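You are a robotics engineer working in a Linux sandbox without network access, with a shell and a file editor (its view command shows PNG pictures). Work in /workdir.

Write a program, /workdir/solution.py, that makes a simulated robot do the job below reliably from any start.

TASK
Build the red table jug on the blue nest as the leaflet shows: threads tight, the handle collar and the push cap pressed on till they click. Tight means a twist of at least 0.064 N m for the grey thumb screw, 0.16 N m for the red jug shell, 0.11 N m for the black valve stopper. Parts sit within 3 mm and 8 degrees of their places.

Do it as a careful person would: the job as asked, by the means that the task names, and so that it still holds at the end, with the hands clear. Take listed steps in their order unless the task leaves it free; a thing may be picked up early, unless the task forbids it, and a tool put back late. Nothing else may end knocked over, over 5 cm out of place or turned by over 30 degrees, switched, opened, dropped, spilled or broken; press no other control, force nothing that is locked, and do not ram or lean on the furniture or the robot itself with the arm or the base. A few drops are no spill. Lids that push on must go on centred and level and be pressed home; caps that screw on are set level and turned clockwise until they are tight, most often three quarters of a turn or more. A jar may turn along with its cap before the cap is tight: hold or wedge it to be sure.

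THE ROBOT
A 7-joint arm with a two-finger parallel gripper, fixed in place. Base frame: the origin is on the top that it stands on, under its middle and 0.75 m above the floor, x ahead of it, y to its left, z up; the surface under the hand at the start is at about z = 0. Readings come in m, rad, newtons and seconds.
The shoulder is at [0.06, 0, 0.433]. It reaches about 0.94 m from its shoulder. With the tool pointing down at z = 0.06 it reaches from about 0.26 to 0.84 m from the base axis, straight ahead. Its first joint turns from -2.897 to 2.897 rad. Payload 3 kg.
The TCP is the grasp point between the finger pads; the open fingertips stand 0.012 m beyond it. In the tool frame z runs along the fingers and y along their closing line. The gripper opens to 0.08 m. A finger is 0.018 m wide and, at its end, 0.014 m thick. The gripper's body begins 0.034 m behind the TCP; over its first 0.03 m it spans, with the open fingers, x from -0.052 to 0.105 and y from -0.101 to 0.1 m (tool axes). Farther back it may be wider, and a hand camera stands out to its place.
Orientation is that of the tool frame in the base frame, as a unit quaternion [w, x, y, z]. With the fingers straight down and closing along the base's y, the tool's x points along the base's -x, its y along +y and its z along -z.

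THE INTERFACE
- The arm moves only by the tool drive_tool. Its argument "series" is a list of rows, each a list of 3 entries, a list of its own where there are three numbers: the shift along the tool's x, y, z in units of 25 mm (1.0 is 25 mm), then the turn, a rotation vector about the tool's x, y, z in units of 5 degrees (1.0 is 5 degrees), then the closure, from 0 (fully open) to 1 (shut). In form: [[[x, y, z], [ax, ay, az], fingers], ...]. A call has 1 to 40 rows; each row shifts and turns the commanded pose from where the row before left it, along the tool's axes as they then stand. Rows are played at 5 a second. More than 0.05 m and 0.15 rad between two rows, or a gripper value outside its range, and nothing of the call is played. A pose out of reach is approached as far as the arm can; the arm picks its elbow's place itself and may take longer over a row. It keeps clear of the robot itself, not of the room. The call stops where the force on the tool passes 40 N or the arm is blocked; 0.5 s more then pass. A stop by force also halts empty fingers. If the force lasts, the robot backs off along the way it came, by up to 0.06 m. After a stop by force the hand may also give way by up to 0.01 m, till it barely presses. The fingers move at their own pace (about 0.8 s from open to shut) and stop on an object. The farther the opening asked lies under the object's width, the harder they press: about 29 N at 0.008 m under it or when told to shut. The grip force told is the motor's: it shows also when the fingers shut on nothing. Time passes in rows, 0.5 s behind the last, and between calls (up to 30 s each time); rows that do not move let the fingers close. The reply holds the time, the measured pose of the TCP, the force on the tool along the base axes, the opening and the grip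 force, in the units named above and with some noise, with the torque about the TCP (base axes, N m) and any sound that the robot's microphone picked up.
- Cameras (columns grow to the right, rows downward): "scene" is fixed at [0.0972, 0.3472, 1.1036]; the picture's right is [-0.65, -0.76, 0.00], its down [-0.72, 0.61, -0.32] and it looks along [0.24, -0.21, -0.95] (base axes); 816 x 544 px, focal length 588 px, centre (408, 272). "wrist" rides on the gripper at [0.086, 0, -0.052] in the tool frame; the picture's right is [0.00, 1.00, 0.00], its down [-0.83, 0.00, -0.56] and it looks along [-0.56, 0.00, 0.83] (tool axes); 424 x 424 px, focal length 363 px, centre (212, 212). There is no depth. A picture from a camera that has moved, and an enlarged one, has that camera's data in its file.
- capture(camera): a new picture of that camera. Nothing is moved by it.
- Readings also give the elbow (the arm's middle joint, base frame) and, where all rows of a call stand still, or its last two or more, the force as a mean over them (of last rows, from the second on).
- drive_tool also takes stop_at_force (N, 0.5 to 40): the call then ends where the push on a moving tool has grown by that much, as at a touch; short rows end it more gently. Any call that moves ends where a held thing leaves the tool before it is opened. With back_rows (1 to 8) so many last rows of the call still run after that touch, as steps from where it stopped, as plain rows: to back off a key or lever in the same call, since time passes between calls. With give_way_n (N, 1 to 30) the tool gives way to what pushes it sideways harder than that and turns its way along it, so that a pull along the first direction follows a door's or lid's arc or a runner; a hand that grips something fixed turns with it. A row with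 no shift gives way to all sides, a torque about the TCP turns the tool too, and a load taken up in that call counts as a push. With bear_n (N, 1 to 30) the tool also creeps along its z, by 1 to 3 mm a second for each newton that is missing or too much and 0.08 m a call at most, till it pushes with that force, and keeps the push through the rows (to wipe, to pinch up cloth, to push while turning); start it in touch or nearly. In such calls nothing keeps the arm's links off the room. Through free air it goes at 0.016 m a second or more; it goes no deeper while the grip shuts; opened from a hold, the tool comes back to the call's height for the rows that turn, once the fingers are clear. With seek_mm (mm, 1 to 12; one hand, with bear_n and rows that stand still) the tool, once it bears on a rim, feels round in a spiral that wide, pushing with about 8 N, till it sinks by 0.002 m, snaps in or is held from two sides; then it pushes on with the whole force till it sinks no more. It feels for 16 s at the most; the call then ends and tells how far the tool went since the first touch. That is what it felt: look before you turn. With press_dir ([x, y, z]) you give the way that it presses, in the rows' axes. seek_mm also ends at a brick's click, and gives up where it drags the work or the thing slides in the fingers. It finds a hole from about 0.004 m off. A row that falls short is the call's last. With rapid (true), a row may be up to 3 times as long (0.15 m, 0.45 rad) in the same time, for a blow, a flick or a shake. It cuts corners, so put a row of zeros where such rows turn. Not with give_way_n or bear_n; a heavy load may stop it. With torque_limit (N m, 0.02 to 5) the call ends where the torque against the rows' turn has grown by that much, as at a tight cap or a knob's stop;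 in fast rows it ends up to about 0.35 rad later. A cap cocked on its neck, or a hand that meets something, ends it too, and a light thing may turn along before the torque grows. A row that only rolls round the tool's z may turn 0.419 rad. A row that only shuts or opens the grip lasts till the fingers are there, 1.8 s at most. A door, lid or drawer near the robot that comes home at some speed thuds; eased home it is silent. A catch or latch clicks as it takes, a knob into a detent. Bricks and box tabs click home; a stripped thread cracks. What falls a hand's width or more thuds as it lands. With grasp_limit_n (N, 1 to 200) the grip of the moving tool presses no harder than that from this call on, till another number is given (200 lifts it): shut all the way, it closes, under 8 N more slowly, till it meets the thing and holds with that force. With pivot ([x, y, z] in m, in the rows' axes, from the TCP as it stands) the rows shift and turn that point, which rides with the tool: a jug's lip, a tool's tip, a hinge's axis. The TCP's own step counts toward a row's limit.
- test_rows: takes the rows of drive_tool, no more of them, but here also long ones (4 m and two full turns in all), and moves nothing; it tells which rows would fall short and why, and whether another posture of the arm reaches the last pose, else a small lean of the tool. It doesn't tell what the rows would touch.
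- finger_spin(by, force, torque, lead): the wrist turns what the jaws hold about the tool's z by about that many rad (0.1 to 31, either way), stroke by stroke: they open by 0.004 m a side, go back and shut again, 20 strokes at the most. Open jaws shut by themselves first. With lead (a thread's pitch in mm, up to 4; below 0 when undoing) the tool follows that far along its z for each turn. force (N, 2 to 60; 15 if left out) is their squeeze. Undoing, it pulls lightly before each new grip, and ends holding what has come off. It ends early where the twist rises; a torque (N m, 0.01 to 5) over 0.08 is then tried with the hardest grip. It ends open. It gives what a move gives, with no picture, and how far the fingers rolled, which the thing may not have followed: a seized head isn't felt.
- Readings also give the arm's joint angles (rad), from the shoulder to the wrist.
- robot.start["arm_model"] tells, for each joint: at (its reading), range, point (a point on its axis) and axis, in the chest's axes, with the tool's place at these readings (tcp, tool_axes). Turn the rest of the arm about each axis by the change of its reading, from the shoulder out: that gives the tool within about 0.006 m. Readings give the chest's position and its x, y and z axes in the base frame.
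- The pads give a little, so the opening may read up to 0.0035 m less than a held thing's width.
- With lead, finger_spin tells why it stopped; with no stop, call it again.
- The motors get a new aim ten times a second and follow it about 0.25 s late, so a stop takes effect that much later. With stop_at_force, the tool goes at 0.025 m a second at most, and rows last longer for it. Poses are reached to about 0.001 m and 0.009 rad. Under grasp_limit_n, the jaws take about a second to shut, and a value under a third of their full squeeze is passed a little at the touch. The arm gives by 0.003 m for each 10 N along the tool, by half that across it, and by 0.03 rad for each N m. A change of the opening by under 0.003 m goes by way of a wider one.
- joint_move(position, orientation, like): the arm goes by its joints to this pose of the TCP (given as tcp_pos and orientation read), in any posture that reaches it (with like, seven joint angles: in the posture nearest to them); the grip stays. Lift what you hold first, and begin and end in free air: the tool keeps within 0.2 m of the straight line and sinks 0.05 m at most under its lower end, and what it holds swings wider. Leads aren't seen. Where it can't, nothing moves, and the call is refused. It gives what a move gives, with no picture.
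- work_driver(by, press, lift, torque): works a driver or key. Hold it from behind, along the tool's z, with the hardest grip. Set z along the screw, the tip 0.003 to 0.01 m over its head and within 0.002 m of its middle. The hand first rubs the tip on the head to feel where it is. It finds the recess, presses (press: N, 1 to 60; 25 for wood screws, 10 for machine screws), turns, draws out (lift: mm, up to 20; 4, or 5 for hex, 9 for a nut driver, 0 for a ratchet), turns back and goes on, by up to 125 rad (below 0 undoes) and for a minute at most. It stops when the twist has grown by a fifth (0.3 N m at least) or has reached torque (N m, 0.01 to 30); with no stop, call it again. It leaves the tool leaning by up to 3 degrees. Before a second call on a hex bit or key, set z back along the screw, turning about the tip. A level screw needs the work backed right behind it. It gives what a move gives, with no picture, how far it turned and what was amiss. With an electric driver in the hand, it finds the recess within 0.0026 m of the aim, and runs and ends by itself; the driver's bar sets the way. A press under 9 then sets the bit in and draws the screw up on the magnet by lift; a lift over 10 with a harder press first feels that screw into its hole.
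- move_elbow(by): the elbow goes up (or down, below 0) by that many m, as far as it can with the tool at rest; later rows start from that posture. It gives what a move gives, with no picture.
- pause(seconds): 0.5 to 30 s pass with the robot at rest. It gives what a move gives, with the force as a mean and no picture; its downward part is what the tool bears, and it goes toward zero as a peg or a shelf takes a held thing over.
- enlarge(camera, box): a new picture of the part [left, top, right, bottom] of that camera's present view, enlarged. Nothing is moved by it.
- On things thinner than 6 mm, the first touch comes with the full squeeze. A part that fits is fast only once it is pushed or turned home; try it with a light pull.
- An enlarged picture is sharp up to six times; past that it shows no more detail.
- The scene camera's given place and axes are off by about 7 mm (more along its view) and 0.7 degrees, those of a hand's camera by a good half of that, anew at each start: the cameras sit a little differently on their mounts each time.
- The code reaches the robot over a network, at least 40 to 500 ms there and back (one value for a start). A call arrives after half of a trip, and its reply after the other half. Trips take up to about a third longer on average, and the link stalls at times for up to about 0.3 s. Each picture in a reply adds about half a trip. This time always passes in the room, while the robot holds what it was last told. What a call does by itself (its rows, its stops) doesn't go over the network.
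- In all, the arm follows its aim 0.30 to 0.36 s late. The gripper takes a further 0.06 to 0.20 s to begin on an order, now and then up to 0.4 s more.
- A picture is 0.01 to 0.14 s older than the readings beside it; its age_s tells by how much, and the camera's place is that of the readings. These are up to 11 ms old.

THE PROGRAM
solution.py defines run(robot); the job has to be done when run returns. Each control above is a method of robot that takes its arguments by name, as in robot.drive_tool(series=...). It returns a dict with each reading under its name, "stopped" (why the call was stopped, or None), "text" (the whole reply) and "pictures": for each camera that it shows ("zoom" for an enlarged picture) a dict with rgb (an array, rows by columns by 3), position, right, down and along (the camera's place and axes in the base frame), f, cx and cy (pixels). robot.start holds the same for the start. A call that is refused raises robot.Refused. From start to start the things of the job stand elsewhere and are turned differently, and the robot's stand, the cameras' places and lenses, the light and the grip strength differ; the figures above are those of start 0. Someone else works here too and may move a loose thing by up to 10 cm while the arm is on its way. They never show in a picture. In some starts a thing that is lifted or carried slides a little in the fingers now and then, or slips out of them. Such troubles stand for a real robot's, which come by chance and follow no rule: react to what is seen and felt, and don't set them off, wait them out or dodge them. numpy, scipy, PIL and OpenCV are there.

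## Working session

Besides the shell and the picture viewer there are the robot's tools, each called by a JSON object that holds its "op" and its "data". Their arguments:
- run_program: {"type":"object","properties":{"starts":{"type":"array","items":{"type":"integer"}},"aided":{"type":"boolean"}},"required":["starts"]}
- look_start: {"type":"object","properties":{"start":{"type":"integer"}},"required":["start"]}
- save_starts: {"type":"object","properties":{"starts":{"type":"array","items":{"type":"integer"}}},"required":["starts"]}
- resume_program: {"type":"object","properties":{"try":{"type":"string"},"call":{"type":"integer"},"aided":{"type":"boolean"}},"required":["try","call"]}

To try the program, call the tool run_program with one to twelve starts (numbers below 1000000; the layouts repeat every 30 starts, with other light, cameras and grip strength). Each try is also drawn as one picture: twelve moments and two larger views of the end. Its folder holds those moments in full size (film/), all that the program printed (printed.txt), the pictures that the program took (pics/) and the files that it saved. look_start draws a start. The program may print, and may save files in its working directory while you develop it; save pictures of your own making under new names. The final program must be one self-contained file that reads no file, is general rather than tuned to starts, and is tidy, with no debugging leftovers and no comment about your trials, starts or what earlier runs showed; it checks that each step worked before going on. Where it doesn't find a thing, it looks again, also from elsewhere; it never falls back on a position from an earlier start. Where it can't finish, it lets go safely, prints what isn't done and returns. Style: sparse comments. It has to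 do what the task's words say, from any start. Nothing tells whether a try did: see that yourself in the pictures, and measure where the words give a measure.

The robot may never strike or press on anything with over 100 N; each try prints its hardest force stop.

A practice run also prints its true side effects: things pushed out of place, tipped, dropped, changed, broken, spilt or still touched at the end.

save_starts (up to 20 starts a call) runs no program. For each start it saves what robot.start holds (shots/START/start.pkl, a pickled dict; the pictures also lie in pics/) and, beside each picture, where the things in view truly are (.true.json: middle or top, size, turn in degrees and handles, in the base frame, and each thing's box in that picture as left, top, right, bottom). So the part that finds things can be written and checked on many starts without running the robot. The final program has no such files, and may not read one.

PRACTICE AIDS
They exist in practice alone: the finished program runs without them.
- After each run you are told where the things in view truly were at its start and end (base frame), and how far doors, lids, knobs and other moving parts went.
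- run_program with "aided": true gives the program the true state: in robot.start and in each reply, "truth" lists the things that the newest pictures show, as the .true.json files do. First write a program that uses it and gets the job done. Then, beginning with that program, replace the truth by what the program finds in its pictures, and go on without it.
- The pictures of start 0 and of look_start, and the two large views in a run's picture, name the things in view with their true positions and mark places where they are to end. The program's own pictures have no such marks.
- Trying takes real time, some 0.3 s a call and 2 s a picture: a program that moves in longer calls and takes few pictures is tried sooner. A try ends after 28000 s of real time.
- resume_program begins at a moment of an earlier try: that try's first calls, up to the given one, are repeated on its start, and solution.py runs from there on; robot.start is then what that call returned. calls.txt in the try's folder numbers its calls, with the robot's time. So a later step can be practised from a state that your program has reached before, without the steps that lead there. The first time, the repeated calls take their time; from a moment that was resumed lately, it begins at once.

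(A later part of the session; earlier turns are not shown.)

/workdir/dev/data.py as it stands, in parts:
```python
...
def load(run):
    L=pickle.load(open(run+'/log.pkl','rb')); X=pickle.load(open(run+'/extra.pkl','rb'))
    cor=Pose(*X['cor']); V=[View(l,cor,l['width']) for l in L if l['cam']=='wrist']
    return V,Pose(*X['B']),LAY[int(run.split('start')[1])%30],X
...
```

View /workdir/view/m.png

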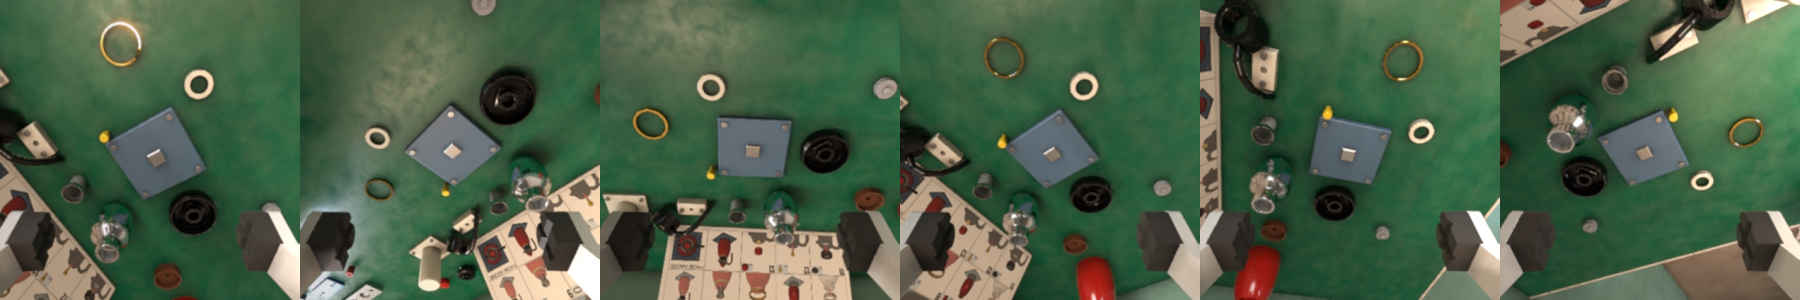

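```bash
cd /workdir; grep -n -A32 "===== jug shell" runs/021_start0/printed.txt | cut -c1-230; tail -5 runs/021_start0/calls.txt | cut -c1-400; head -c 600 runs/019_start22/pics/003_wrist.json; python3 - <<'P'
import pickle
S=pickle.load(open('/workdir/shots/0/start.pkl','rb')); print([k for k in S]); print(S['text'][:900])
P
```

```text
80:===== jug shell 334.6
81-plan s 0.2 0.0 0.006
82-sight jug shell [ 1.17   0.272 -0.078] [835.17  141.272  -0.078] 0.73
83-sight jug shell [1.244 0.201 0.094] [835.244 141.201   0.094] 0.7
84-held jug shell [-0.037 -0.3   -0.092] [-0.06  -0.089  0.   ] 0.66 0.0503
85-held jug shell [ 0.113 -0.151 -0.188] [-0.088 -0.031  0.001] 0.66 0.0503
86-held jug shell [-0.23  -0.389 -0.308] [-0.1    0.168  0.001] 0.68 0.0503
87-entry False [443.131  83.365 160.095] [-1.   1.4 -1. ]
88-down True [444.941  84.175  33.297] [-0.2 -1.6  1. ]
89-bear5: t=379.6 p=[444.6  83.6 171.2] F=[-0.9 -1.   3.2] T=[0.02, -0.02, -0.04] w=50.3 stop= {}
90-    [444.986  83.87   33.195]
91-inspect jug shell [442.261  81.415  32.337] top [442.349  81.351 175.037] tilt 0.04 yaw 14.5 0.7
92-   truth shell [0.442, 0.081, 0.104] 14.0 0 [0.033, 0.176]
93-[ 0.087  0.169  0.105  2.738 -0.073  0.243 -2.519]
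94-stroke 4.25: t=408.2 p=[442.8  81.8 166.9] F=[-0.1  0.3  8.7] T=[0.09, -0.17, 0.02] w=50.5 stop= {}
95-stroke 8.50: t=420.4 p=[443.   81.3 162. ] F=[ 1.2 -0.5  9.7] T=[-0.05, 0.11, 0.0] w=49.9 stop= {}
96-stroke 12.74: t=433.6 p=[442.   81.1 161.9] F=[ 1.7 -3.2  8.5] T=[-0.33, 0.12, 0.02] w=50.7 stop= {}
97-stroke 16.99: t=445.5 p=[443.   81.2 161.9] F=[ 0.9  0.4 10.5] T=[-0.26, -0.07, 0.03] w=50.9 stop= {}
98-stroke 21.24: t=461.0 p=[442.3  80.7 161.9] F=[-0.3 -2.1 10.6] T=[0.17, -0.09, 0.01] w=50.2 stop= {}
99-stroke 25.48: t=472.7 p=[441.7  81.2 161.7] F=[3.  0.1 7.5] T=[0.19, -0.31, 0.06] w=50.7 stop= {}
100-inspect jug shell [442.132  81.602  30.08 ] top [442.273  81.519 172.78 ] tilt 0.07 yaw 14.5 0.73
101-   truth shell [0.442, 0.081, 0.102] 103.0 0 [0.03, 0.173]
102-===== trim ring 493.7
103-plan s 0.2 0.0 0.006
104-real s 583.5513319969177 sim 504.0
105-Traceback (most recent call last):
106-  File "<frozen runpy>", line 203, in _run_module_as_main
107-  File "<frozen runpy>", line 88, in _run_code
110-  File "solution.py", line 29, in run
111-    try: go(robot)
112-         ~~^^^^^^^
352 495.5 s capture
353 495.8 s capture
354 497.2 s drive_tool
355 502.0 s joint_move
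356 504.0 s drive_tool
{"position": [0.3371, 0.0917, 0.4046], "right": [-0.2598, 0.9656, -0.0051], "down": [0.8898, 0.2415, 0.3873], "along": [0.3753, 0.0961, -0.9219], "f": 362.8, "cx": 212.0, "cy": 212.0, "age_s": 0.091}['stopped', 'text', 'time', 'tcp_pos', 'orientation', 'wrist_force', 'torque', 'grip_width', 'grasp_force', 'joint angles', 'elbow', 'chest position', 'chest axes', 'pictures', 'arm_model']
time: 0.0
tcp_pos: [0.4433, -0.1078, 0.3746]
orientation: [0.0, 0.0, 1.0, 0.0]
wrist_force: [-0.7, -0.4, 0.2]
torque: [0.03, 0.03, 0.02]
grip_width: 0.0799
grasp_force: 0.0
joint angles: [-0.265, -0.382, -0.009, 2.627, -0.005, 0.897, -0.271]
elbow: [0.0173, 0.0111, 0.7578]
chest position: [-0.0001, -0.0001, 0.4329]
chest axes: [[1.0, -0.0002, 0.0], [0.0002, 1.0, 0.0], [0.0, 0.0, 1.0]]
```

```bash
cd /workdir; grep -n -A26 "===== jug shell" runs/021_start11/printed.txt | cut -c1-200; grep -n -A48 "===== handle collar" runs/021_start11/printed.txt | cut -c1-200
```

```text
75:===== jug shell 378.7
76-plan s 0.3 0.0 0.006
77-sight jug shell [0.455 1.108 0.374] [ 646.455 -189.892    0.374] 0.65
78-sight jug shell [0.586 1.005 0.597] [ 646.586 -189.995    0.597] 0.63
79-held jug shell [-0.165  0.02   0.005] [-0.131  0.155  0.001] 0.64 0.0502
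80-held jug shell [-0.482  0.254 -0.24 ] [-0.145  0.139  0.001] 0.64 0.0502
81-held jug shell [ 0.024  0.169 -0.214] [-0.122  0.082  0.001] 0.62 0.0502
82-entry False [ 369.868 -153.272  160.393] [-0.6 -0.4 -0.3]
83-down True [ 370.268 -153.972   32.993] [ 0.7 -0.3  0.8]
84-bear5: t=429.2 p=[ 370.3 -153.6  170.1] F=[-1.2  0.2  3.4] T=[0.12, -0.04, 0.01] w=50.2 stop= {}
85-    [ 370.368 -154.072   32.993]
86-inspect jug shell [ 370.681 -154.478   32.87 ] top [ 370.09  -154.299  175.569] tilt 0.25 yaw -149.9 0.62
87-   truth shell [0.37, -0.155, 0.104] -150.0 0 [0.033, 0.176]
88-[-0.6    0.091  0.117  2.875 -0.077  0.176 -2.615]
89-stroke 4.25: t=460.2 p=[ 371.  -154.7  168.1] F=[-0.8  1.4  6. ] T=[-0.07, 0.1, 0.03] w=50.7 stop= {}
90-stroke 8.50: t=477.4 p=[ 370.8 -153.7  164.8] F=[-2.4  0.3  4.9] T=[0.02, 0.07, 0.01] w=50.6 stop= {}
91-stroke 9.31: t=490.9 p=[ 370.4 -153.9  162.4] F=[-1.5 -0.7  1.1] T=[0.04, 0.05, -0.24] w=50.5 stop=stopped in row 7: the torque grew by the amount asked; the c {}
92-   static -0.26 [-0.84  0.09  0.36] 0.1624 1.409
93-   static 0.015 [-0.25  0.51 -0.09] 0.1622 1.363
94-   static 0.1 [-1.45 -0.49  0.5 ] 0.1623 1.304
95-   static 0.28 [ 0.18 -0.12 -0.03] 0.1623 1.25
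96-inspect jug shell [ 370.608 -155.041   28.241] top [ 370.185 -154.632  170.94 ] tilt 0.24 yaw -149.9 0.65
97-   truth shell [0.37, -0.155, 0.1] 29.0 0 [0.028, 0.171]
98-===== trim ring 517.1
99-plan s 0.5 0.0 0.006
100-sight trim ring [0.308 0.339 1.139] [231.308 -84.661   1.139] 0.61
101-sight trim ring [0.35  0.397 1.009] [231.35  -84.603   1.009] 0.59
124:===== handle collar 635.6
125-plan s 1.9 0.0 0.006
126-sight handle collar [2.769 0.547 0.88 ] [ 100.269 -329.453   81.88 ] 0.62
127-sight handle collar [2.74  0.43  1.081] [ 100.24  -329.57    82.081] 0.54
128-held handle collar [-0.54  -0.189 -0.303] [ 0.01   0.342 -0.028] 0.54 0.0589
129-held handle collar [-0.524 -0.339 -0.301] [ 0.015  0.39  -0.065] 0.58 0.0589
130-held handle collar [ 0.073 -0.238  0.113] [ 0.03   0.586 -0.075] 0.54 0.0589
131-entry False [ 370.312 -154.398  174.583] [ 0.4  0.4 -0.4]
132-down True [ 370.012 -154.498  168.583] [ 0.   0.1 -0.6]
133-bear6: t=678.8 p=[ 370.3 -154.1  184.7] F=[-1.7 -0.6  2.8] T=[-0.19, 0.13, 0.0] w=58.9 stop= {'heard': 'snap', 'hardest press of base, trunk or arm so far': '47 N'}
134-    [ 370.406 -154.103  158.282]
135-bear12: t=681.3 p=[ 370.6 -154.6  184.7] F=[-3.8  0.4 10.9] T=[-0.11, 0.07, 0.01] w=58.9 stop= {'hardest press of base, trunk or arm so far': '47 N'}
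136-    [ 370.759 -154.55   158.282]
137-bear20: t=683.9 p=[ 370.9 -154.8  184.6] F=[-5.1  1.8 18.5] T=[0.0, 0.1, 0.09] w=58.9 stop= {'hardest press of base, trunk or arm so far': '47 N'}
138-    [ 371.164 -154.697  158.183]
139-bear30: t=686.4 p=[ 371.9 -155.1  183.7] F=[-6.5  2.2 28. ] T=[0.02, 0.07, 0.11] w=58.9 stop= {'hardest press of base, trunk or arm so far': '47 N'}
140-    [ 372.217 -154.998  157.284]
141-inspect handle collar [ 370.326 -154.964  157.967] top [ 370.315 -154.498  192.763] tilt 0.77 yaw -178.8 0.52
142-   truth collar [0.388, -0.155, 0.139] -179.0 0 [0.083, 0.195]
143-===== valve stopper 699.2
144-plan s 0.4 0.0 0.006
145-sight valve stopper [0.091 0.896 0.586] [ 158.091 -201.104    0.586] 0.55
146-sight valve stopper [-0.027  1.118  0.895] [ 157.973 -200.882    0.895] 0.52
147-held valve stopper [-0.228  0.353 -0.351] [-0.054  0.484  0.   ] 0.55 0.048
148-held valve stopper [-0.136  0.219 -0.278] [-0.018 -0.019 -0.   ] 0.56 0.048
149-held valve stopper [-0.063 -0.521 -0.239] [ 0.007 -0.558  0.   ] 0.62 0.048
150-entry False [ 369.982 -155.058  188.095] [-0.4  0.4  0. ]
151-down True [ 369.782 -154.758  186.395] [-0.6  1.7  1.2]
152-bear5: t=754.3 p=[ 370.5 -155.1  211.1] F=[-1.9  1.3  4.6] T=[0.07, 0.1, 0.0] w=48.0 stop= {'hardest press of base, trunk or arm so far': '47 N'}
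153-    [ 370.522 -155.123  186.495]
154-inspect valve stopper [ 370.133 -154.245  186.312] top [ 370.436 -154.606  214.308] tilt 0.96 yaw -59.8 0.49
155-   truth stopper [0.37, -0.155, 0.199] -60.0 0 [0.185, 0.213]
156-[-0.426 -0.08  -0.038  2.896 -0.007  0.321 -2.662]
157-stroke 4.24: t=791.8 p=[ 370.4 -154.   208.7] F=[-2.5 -0.6  7. ] T=[0.19, 0.18, 0.02] w=47.8 stop= {'hardest press of base, trunk or arm so far': '47 N'}
158-stroke 5.22: t=805.7 p=[ 370.4 -153.8  205.8] F=[-0.7  0.   1.1] T=[0.09, -0.01, 0.11] w=47.7 stop=stopped in row 8: the torque grew by the amount asked; the c {'hardest press of base, trunk or ar
159-   static 0.0 [-0.6  -0.18  0.23] 0.2058 1.26
160-   static -0.01 [-0.73 -0.1   0.27] 0.2058 1.195
161-   static 0.0 [-0.48 -0.32 -0.07] 0.2059 1.142
162-   static 0.035 [0.51 0.24 0.01] 0.2059 1.077
163-   static 0.03 [-0.52 -0.8   0.2 ] 0.2059 1.022
164-   static 0.095 [-1.07 -0.31 -0.05] 0.2057 0.962
165-   static 0.15 [-0.62 -0.4   0.21] 0.2058 0.9
166-   static 0.19 [-0.28 -0.54  0.29] 0.2058 0.845
167-   static 0.255 [-0.43 -0.21 -0.2 ] 0.2058 0.789
168-inspect valve stopper [ 369.847 -154.494  184.086] top [ 370.061 -154.546  212.085] tilt 0.45 yaw -59.8 0.49
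169-   truth stopper [0.37, -0.155, 0.197] -25.0 0 [0.183, 0.211]
170-===== valve pin 847.1
171-plan s 0.4 0.0 0.006
172-sight valve pin [-0.176  0.738  1.53 ] [  58.824 -412.262    1.53 ] 0.71
```

```bash
cd /workdir; python3 - <<'P'
import pickle
for r in ('021_start0','021_start11'):
    L=pickle.load(open(f'runs/{r}/log.pkl','rb'))
    for l in L:
        if l['cam']=='scene' and l['truth']:
            print(r,l['tag'],l['time'],[(t['name'].split()[-1],t['yaw'],t['tilt'],t['foot_top_z'][0]) for t in l['truth'] if t['name'].split()[-1] in('foot','screw','cushion','liner','gasket','shell') and abs(t['centre'][0]-(.442 if r[-1]=='0' else .37))<.01 and abs(t['centre'][1]-(.081 if r[-1]=='0' else -.155))<.01])
P
ls runs/021_start0 runs/021_start0/film; sed -n 25,50p runs/021_start0/printed.txt | cut -c1-200
```

```text
021_start0 jug foot 92.6 [('foot', 134.0, 0, 0.012)]
021_start0 thumb screw 142.6 [('foot', 135.0, 0, 0.012), ('screw', 45.0, 0, 0.029)]
021_start0 thumb screw 202.8 [('foot', 138.0, 0, 0.012), ('screw', 57.0, 0, 0.025)]
021_start0 cushion 250.1 [('foot', 137.0, 0, 0.012), ('cushion', 15.0, 0, 0.045), ('screw', 56.0, 0, 0.025)]
021_start0 glass liner 292.6 [('foot', 137.0, 0, 0.012), ('cushion', 15.0, 0, 0.045), ('liner', 45.0, 0, 0.052)]
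021_start0 neck gasket 334.6 [('foot', 137.0, 0, 0.012), ('liner', 45.0, 0, 0.052), ('gasket', -46.0, 0, 0.156)]
021_start0 jug shell 389.4 [('foot', 137.0, 0, 0.012), ('liner', 44.0, 0, 0.052), ('gasket', -46.0, 0, 0.156), ('shell', 14.0, 0, 0.033)]
021_start0 jug shell 493.7 [('foot', 135.0, 0, 0.012), ('liner', 42.0, 0, 0.052), ('gasket', -46.0, 0, 0.156), ('shell', 103.0, 0, 0.03)]
021_start11 nest 4.6 []
021_start11 jug foot 112.0 [('foot', 89.0, 0, 0.012)]
021_start11 thumb screw 158.6 [('foot', 90.0, 0, 0.012), ('screw', 30.0, 0, 0.029)]
021_start11 thumb screw 226.6 [('foot', 93.0, 0, 0.012), ('screw', 40.0, 0, 0.025)]
021_start11 cushion 274.8 [('foot', 92.0, 0, 0.012), ('cushion', 30.0, 0, 0.045), ('screw', 39.0, 0, 0.025)]
021_start11 glass liner 323.0 [('foot', 92.0, 0, 0.012), ('cushion', 30.0, 0, 0.045), ('liner', -119.0, 0, 0.052)]
021_start11 neck gasket 378.7 [('foot', 92.0, 0, 0.012), ('cushion', 30.0, 0, 0.045), ('liner', -119.0, 0, 0.052), ('gasket', 0.0, 0, 0.156)]
021_start11 jug shell 441.1 [('foot', 92.0, 0, 0.012), ('liner', -119.0, 0, 0.052), ('gasket', 1.0, 0, 0.156), ('shell', -150.0, 0, 0.033)]
021_start11 jug shell 517.1 [('foot', 88.0, 0, 0.012), ('liner', -124.0, 0, 0.052), ('gasket', -4.0, 0, 0.156), ('shell', 29.0, 0, 0.028)]
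021_start11 trim ring 582.0 [('foot', 88.0, 0, 0.012), ('liner', -123.0, 0, 0.052), ('gasket', -4.0, 0, 0.156), ('shell', 30.0, 0, 0.028)]
021_start11 tea strainer 635.6 [('foot', 88.0, 0, 0.012), ('shell', 30.0, 0, 0.028)]
021_start11 handle collar 699.2 [('foot', 88.0, 0, 0.012), ('shell', 30.0, 0, 0.028)]
021_start11 valve stopper 766.6 [('foot', 89.0, 0, 0.012), ('shell', 30.0, 0, 0.028)]
021_start11 valve stopper 847.1 [('foot', 87.0, 0, 0.012), ('shell', 25.0, 0, 0.028)]
021_start11 valve pin 900.0 [('foot', 87.0, 0, 0.012), ('shell', 25.0, 0, 0.028)]
runs/021_start0:
calls.txt
extra.pkl
film
film.png
log.pkl
pics
printed.txt
solution.py

runs/021_start0/film:
00_0s.png
01_26s.png
02_72s.png
03_94s.png
04_113s.png
05_143s.png
06_191s.png
07_227s.png
08_281s.png
09_336s.png
10_461s.png
11_504s.png
held thumb screw [-0.574 -0.448  0.102] [ 0.005 -0.43  -0.   ] 0.52 0.0307
held thumb screw [-0.899  0.128 -0.232] [ 0.008 -0.465 -0.   ] 0.5 0.0307
held thumb screw [ 0.373 -0.341 -1.147] [-0.005  2.422  0.   ] 0.55 0.0307
entry False [443.191  82.545  31.564] [-1.2  0.2  3.2]
down True [442.791  82.245  29.164] [-0.4 -0.5  1.3]
bear5: t=134.3 p=[442.5  81.8  54.8] F=[-3.6 -2.8  4.6] T=[0.0, 0.0, 0.0] w=30.7 stop= {}
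    [442.811  82.197  29.064]
inspect thumb screw [443.049  81.467  28.887] top [442.517  82.201  53.871] tilt 2.08 yaw 44.1 0.51
   truth screw [0.442, 0.082, 0.042] 45.0 0 [0.029, 0.054]
[ 0.208  0.592 -0.014  2.609 -0.086 -0.056 -2.506]
stroke 4.26: t=161.6 p=[443.   82.1  52.1] F=[-0.3  0.6  4. ] T=[0.01, 0.05, 0.05] w=30.6 stop= {}
stroke 8.51: t=176.5 p=[443.1  81.2  49. ] F=[0.4 0.1 4.6] T=[-0.02, 0.01, 0.01] w=30.7 stop= {}
stroke 12.39: t=191.3 p=[442.5  81.   47.7] F=[ 1.2 -0.3 -0.2] T=[-0.07, -0.03, -0.06] w=30.9 stop=stopped in row 19: the torque grew by the amount asked; the  {}
   static -0.125 [ 0.47 -0.19  0.55] 0.0477 -1.094
inspect thumb screw [442.023  81.428  24.532] top [442.859  81.326  49.518] tilt 1.93 yaw 44.2 0.5
   truth screw [0.442, 0.081, 0.038] 57.0 0 [0.025, 0.05]
===== cushion 202.8
plan s 0.2 0.0 0.006
sight cushion [0.739 0.292 0.924] [730.739 269.292   0.924] 0.66
sight cushion [0.708 0.206 0.726] [730.708 269.206   0.726] 0.64
held cushion [-0.53   0.382 -0.025] [-0.197 -0.347  0.   ] 0.6 0.0563
held cushion [-0.332  0.207 -0.11 ] [-0.196 -0.358 -0.   ] 0.56 0.0563
held cushion [-0.841  0.196  0.14 ] [-0.173 -0.205  0.   ] 0.56 0.0563
entry False [441.639  81.828  45.825] [ 0.3 -0.2  0. ]
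down True [441.739  81.828  45.725] [ 0.4 -1.2  0.7]
bear5: t=241.2 p=[441.9  82.4  62. ] F=[-0.4  0.1  4. ] T=[0.01, 0.05, -0.01] w=56.3 stop= {}
```

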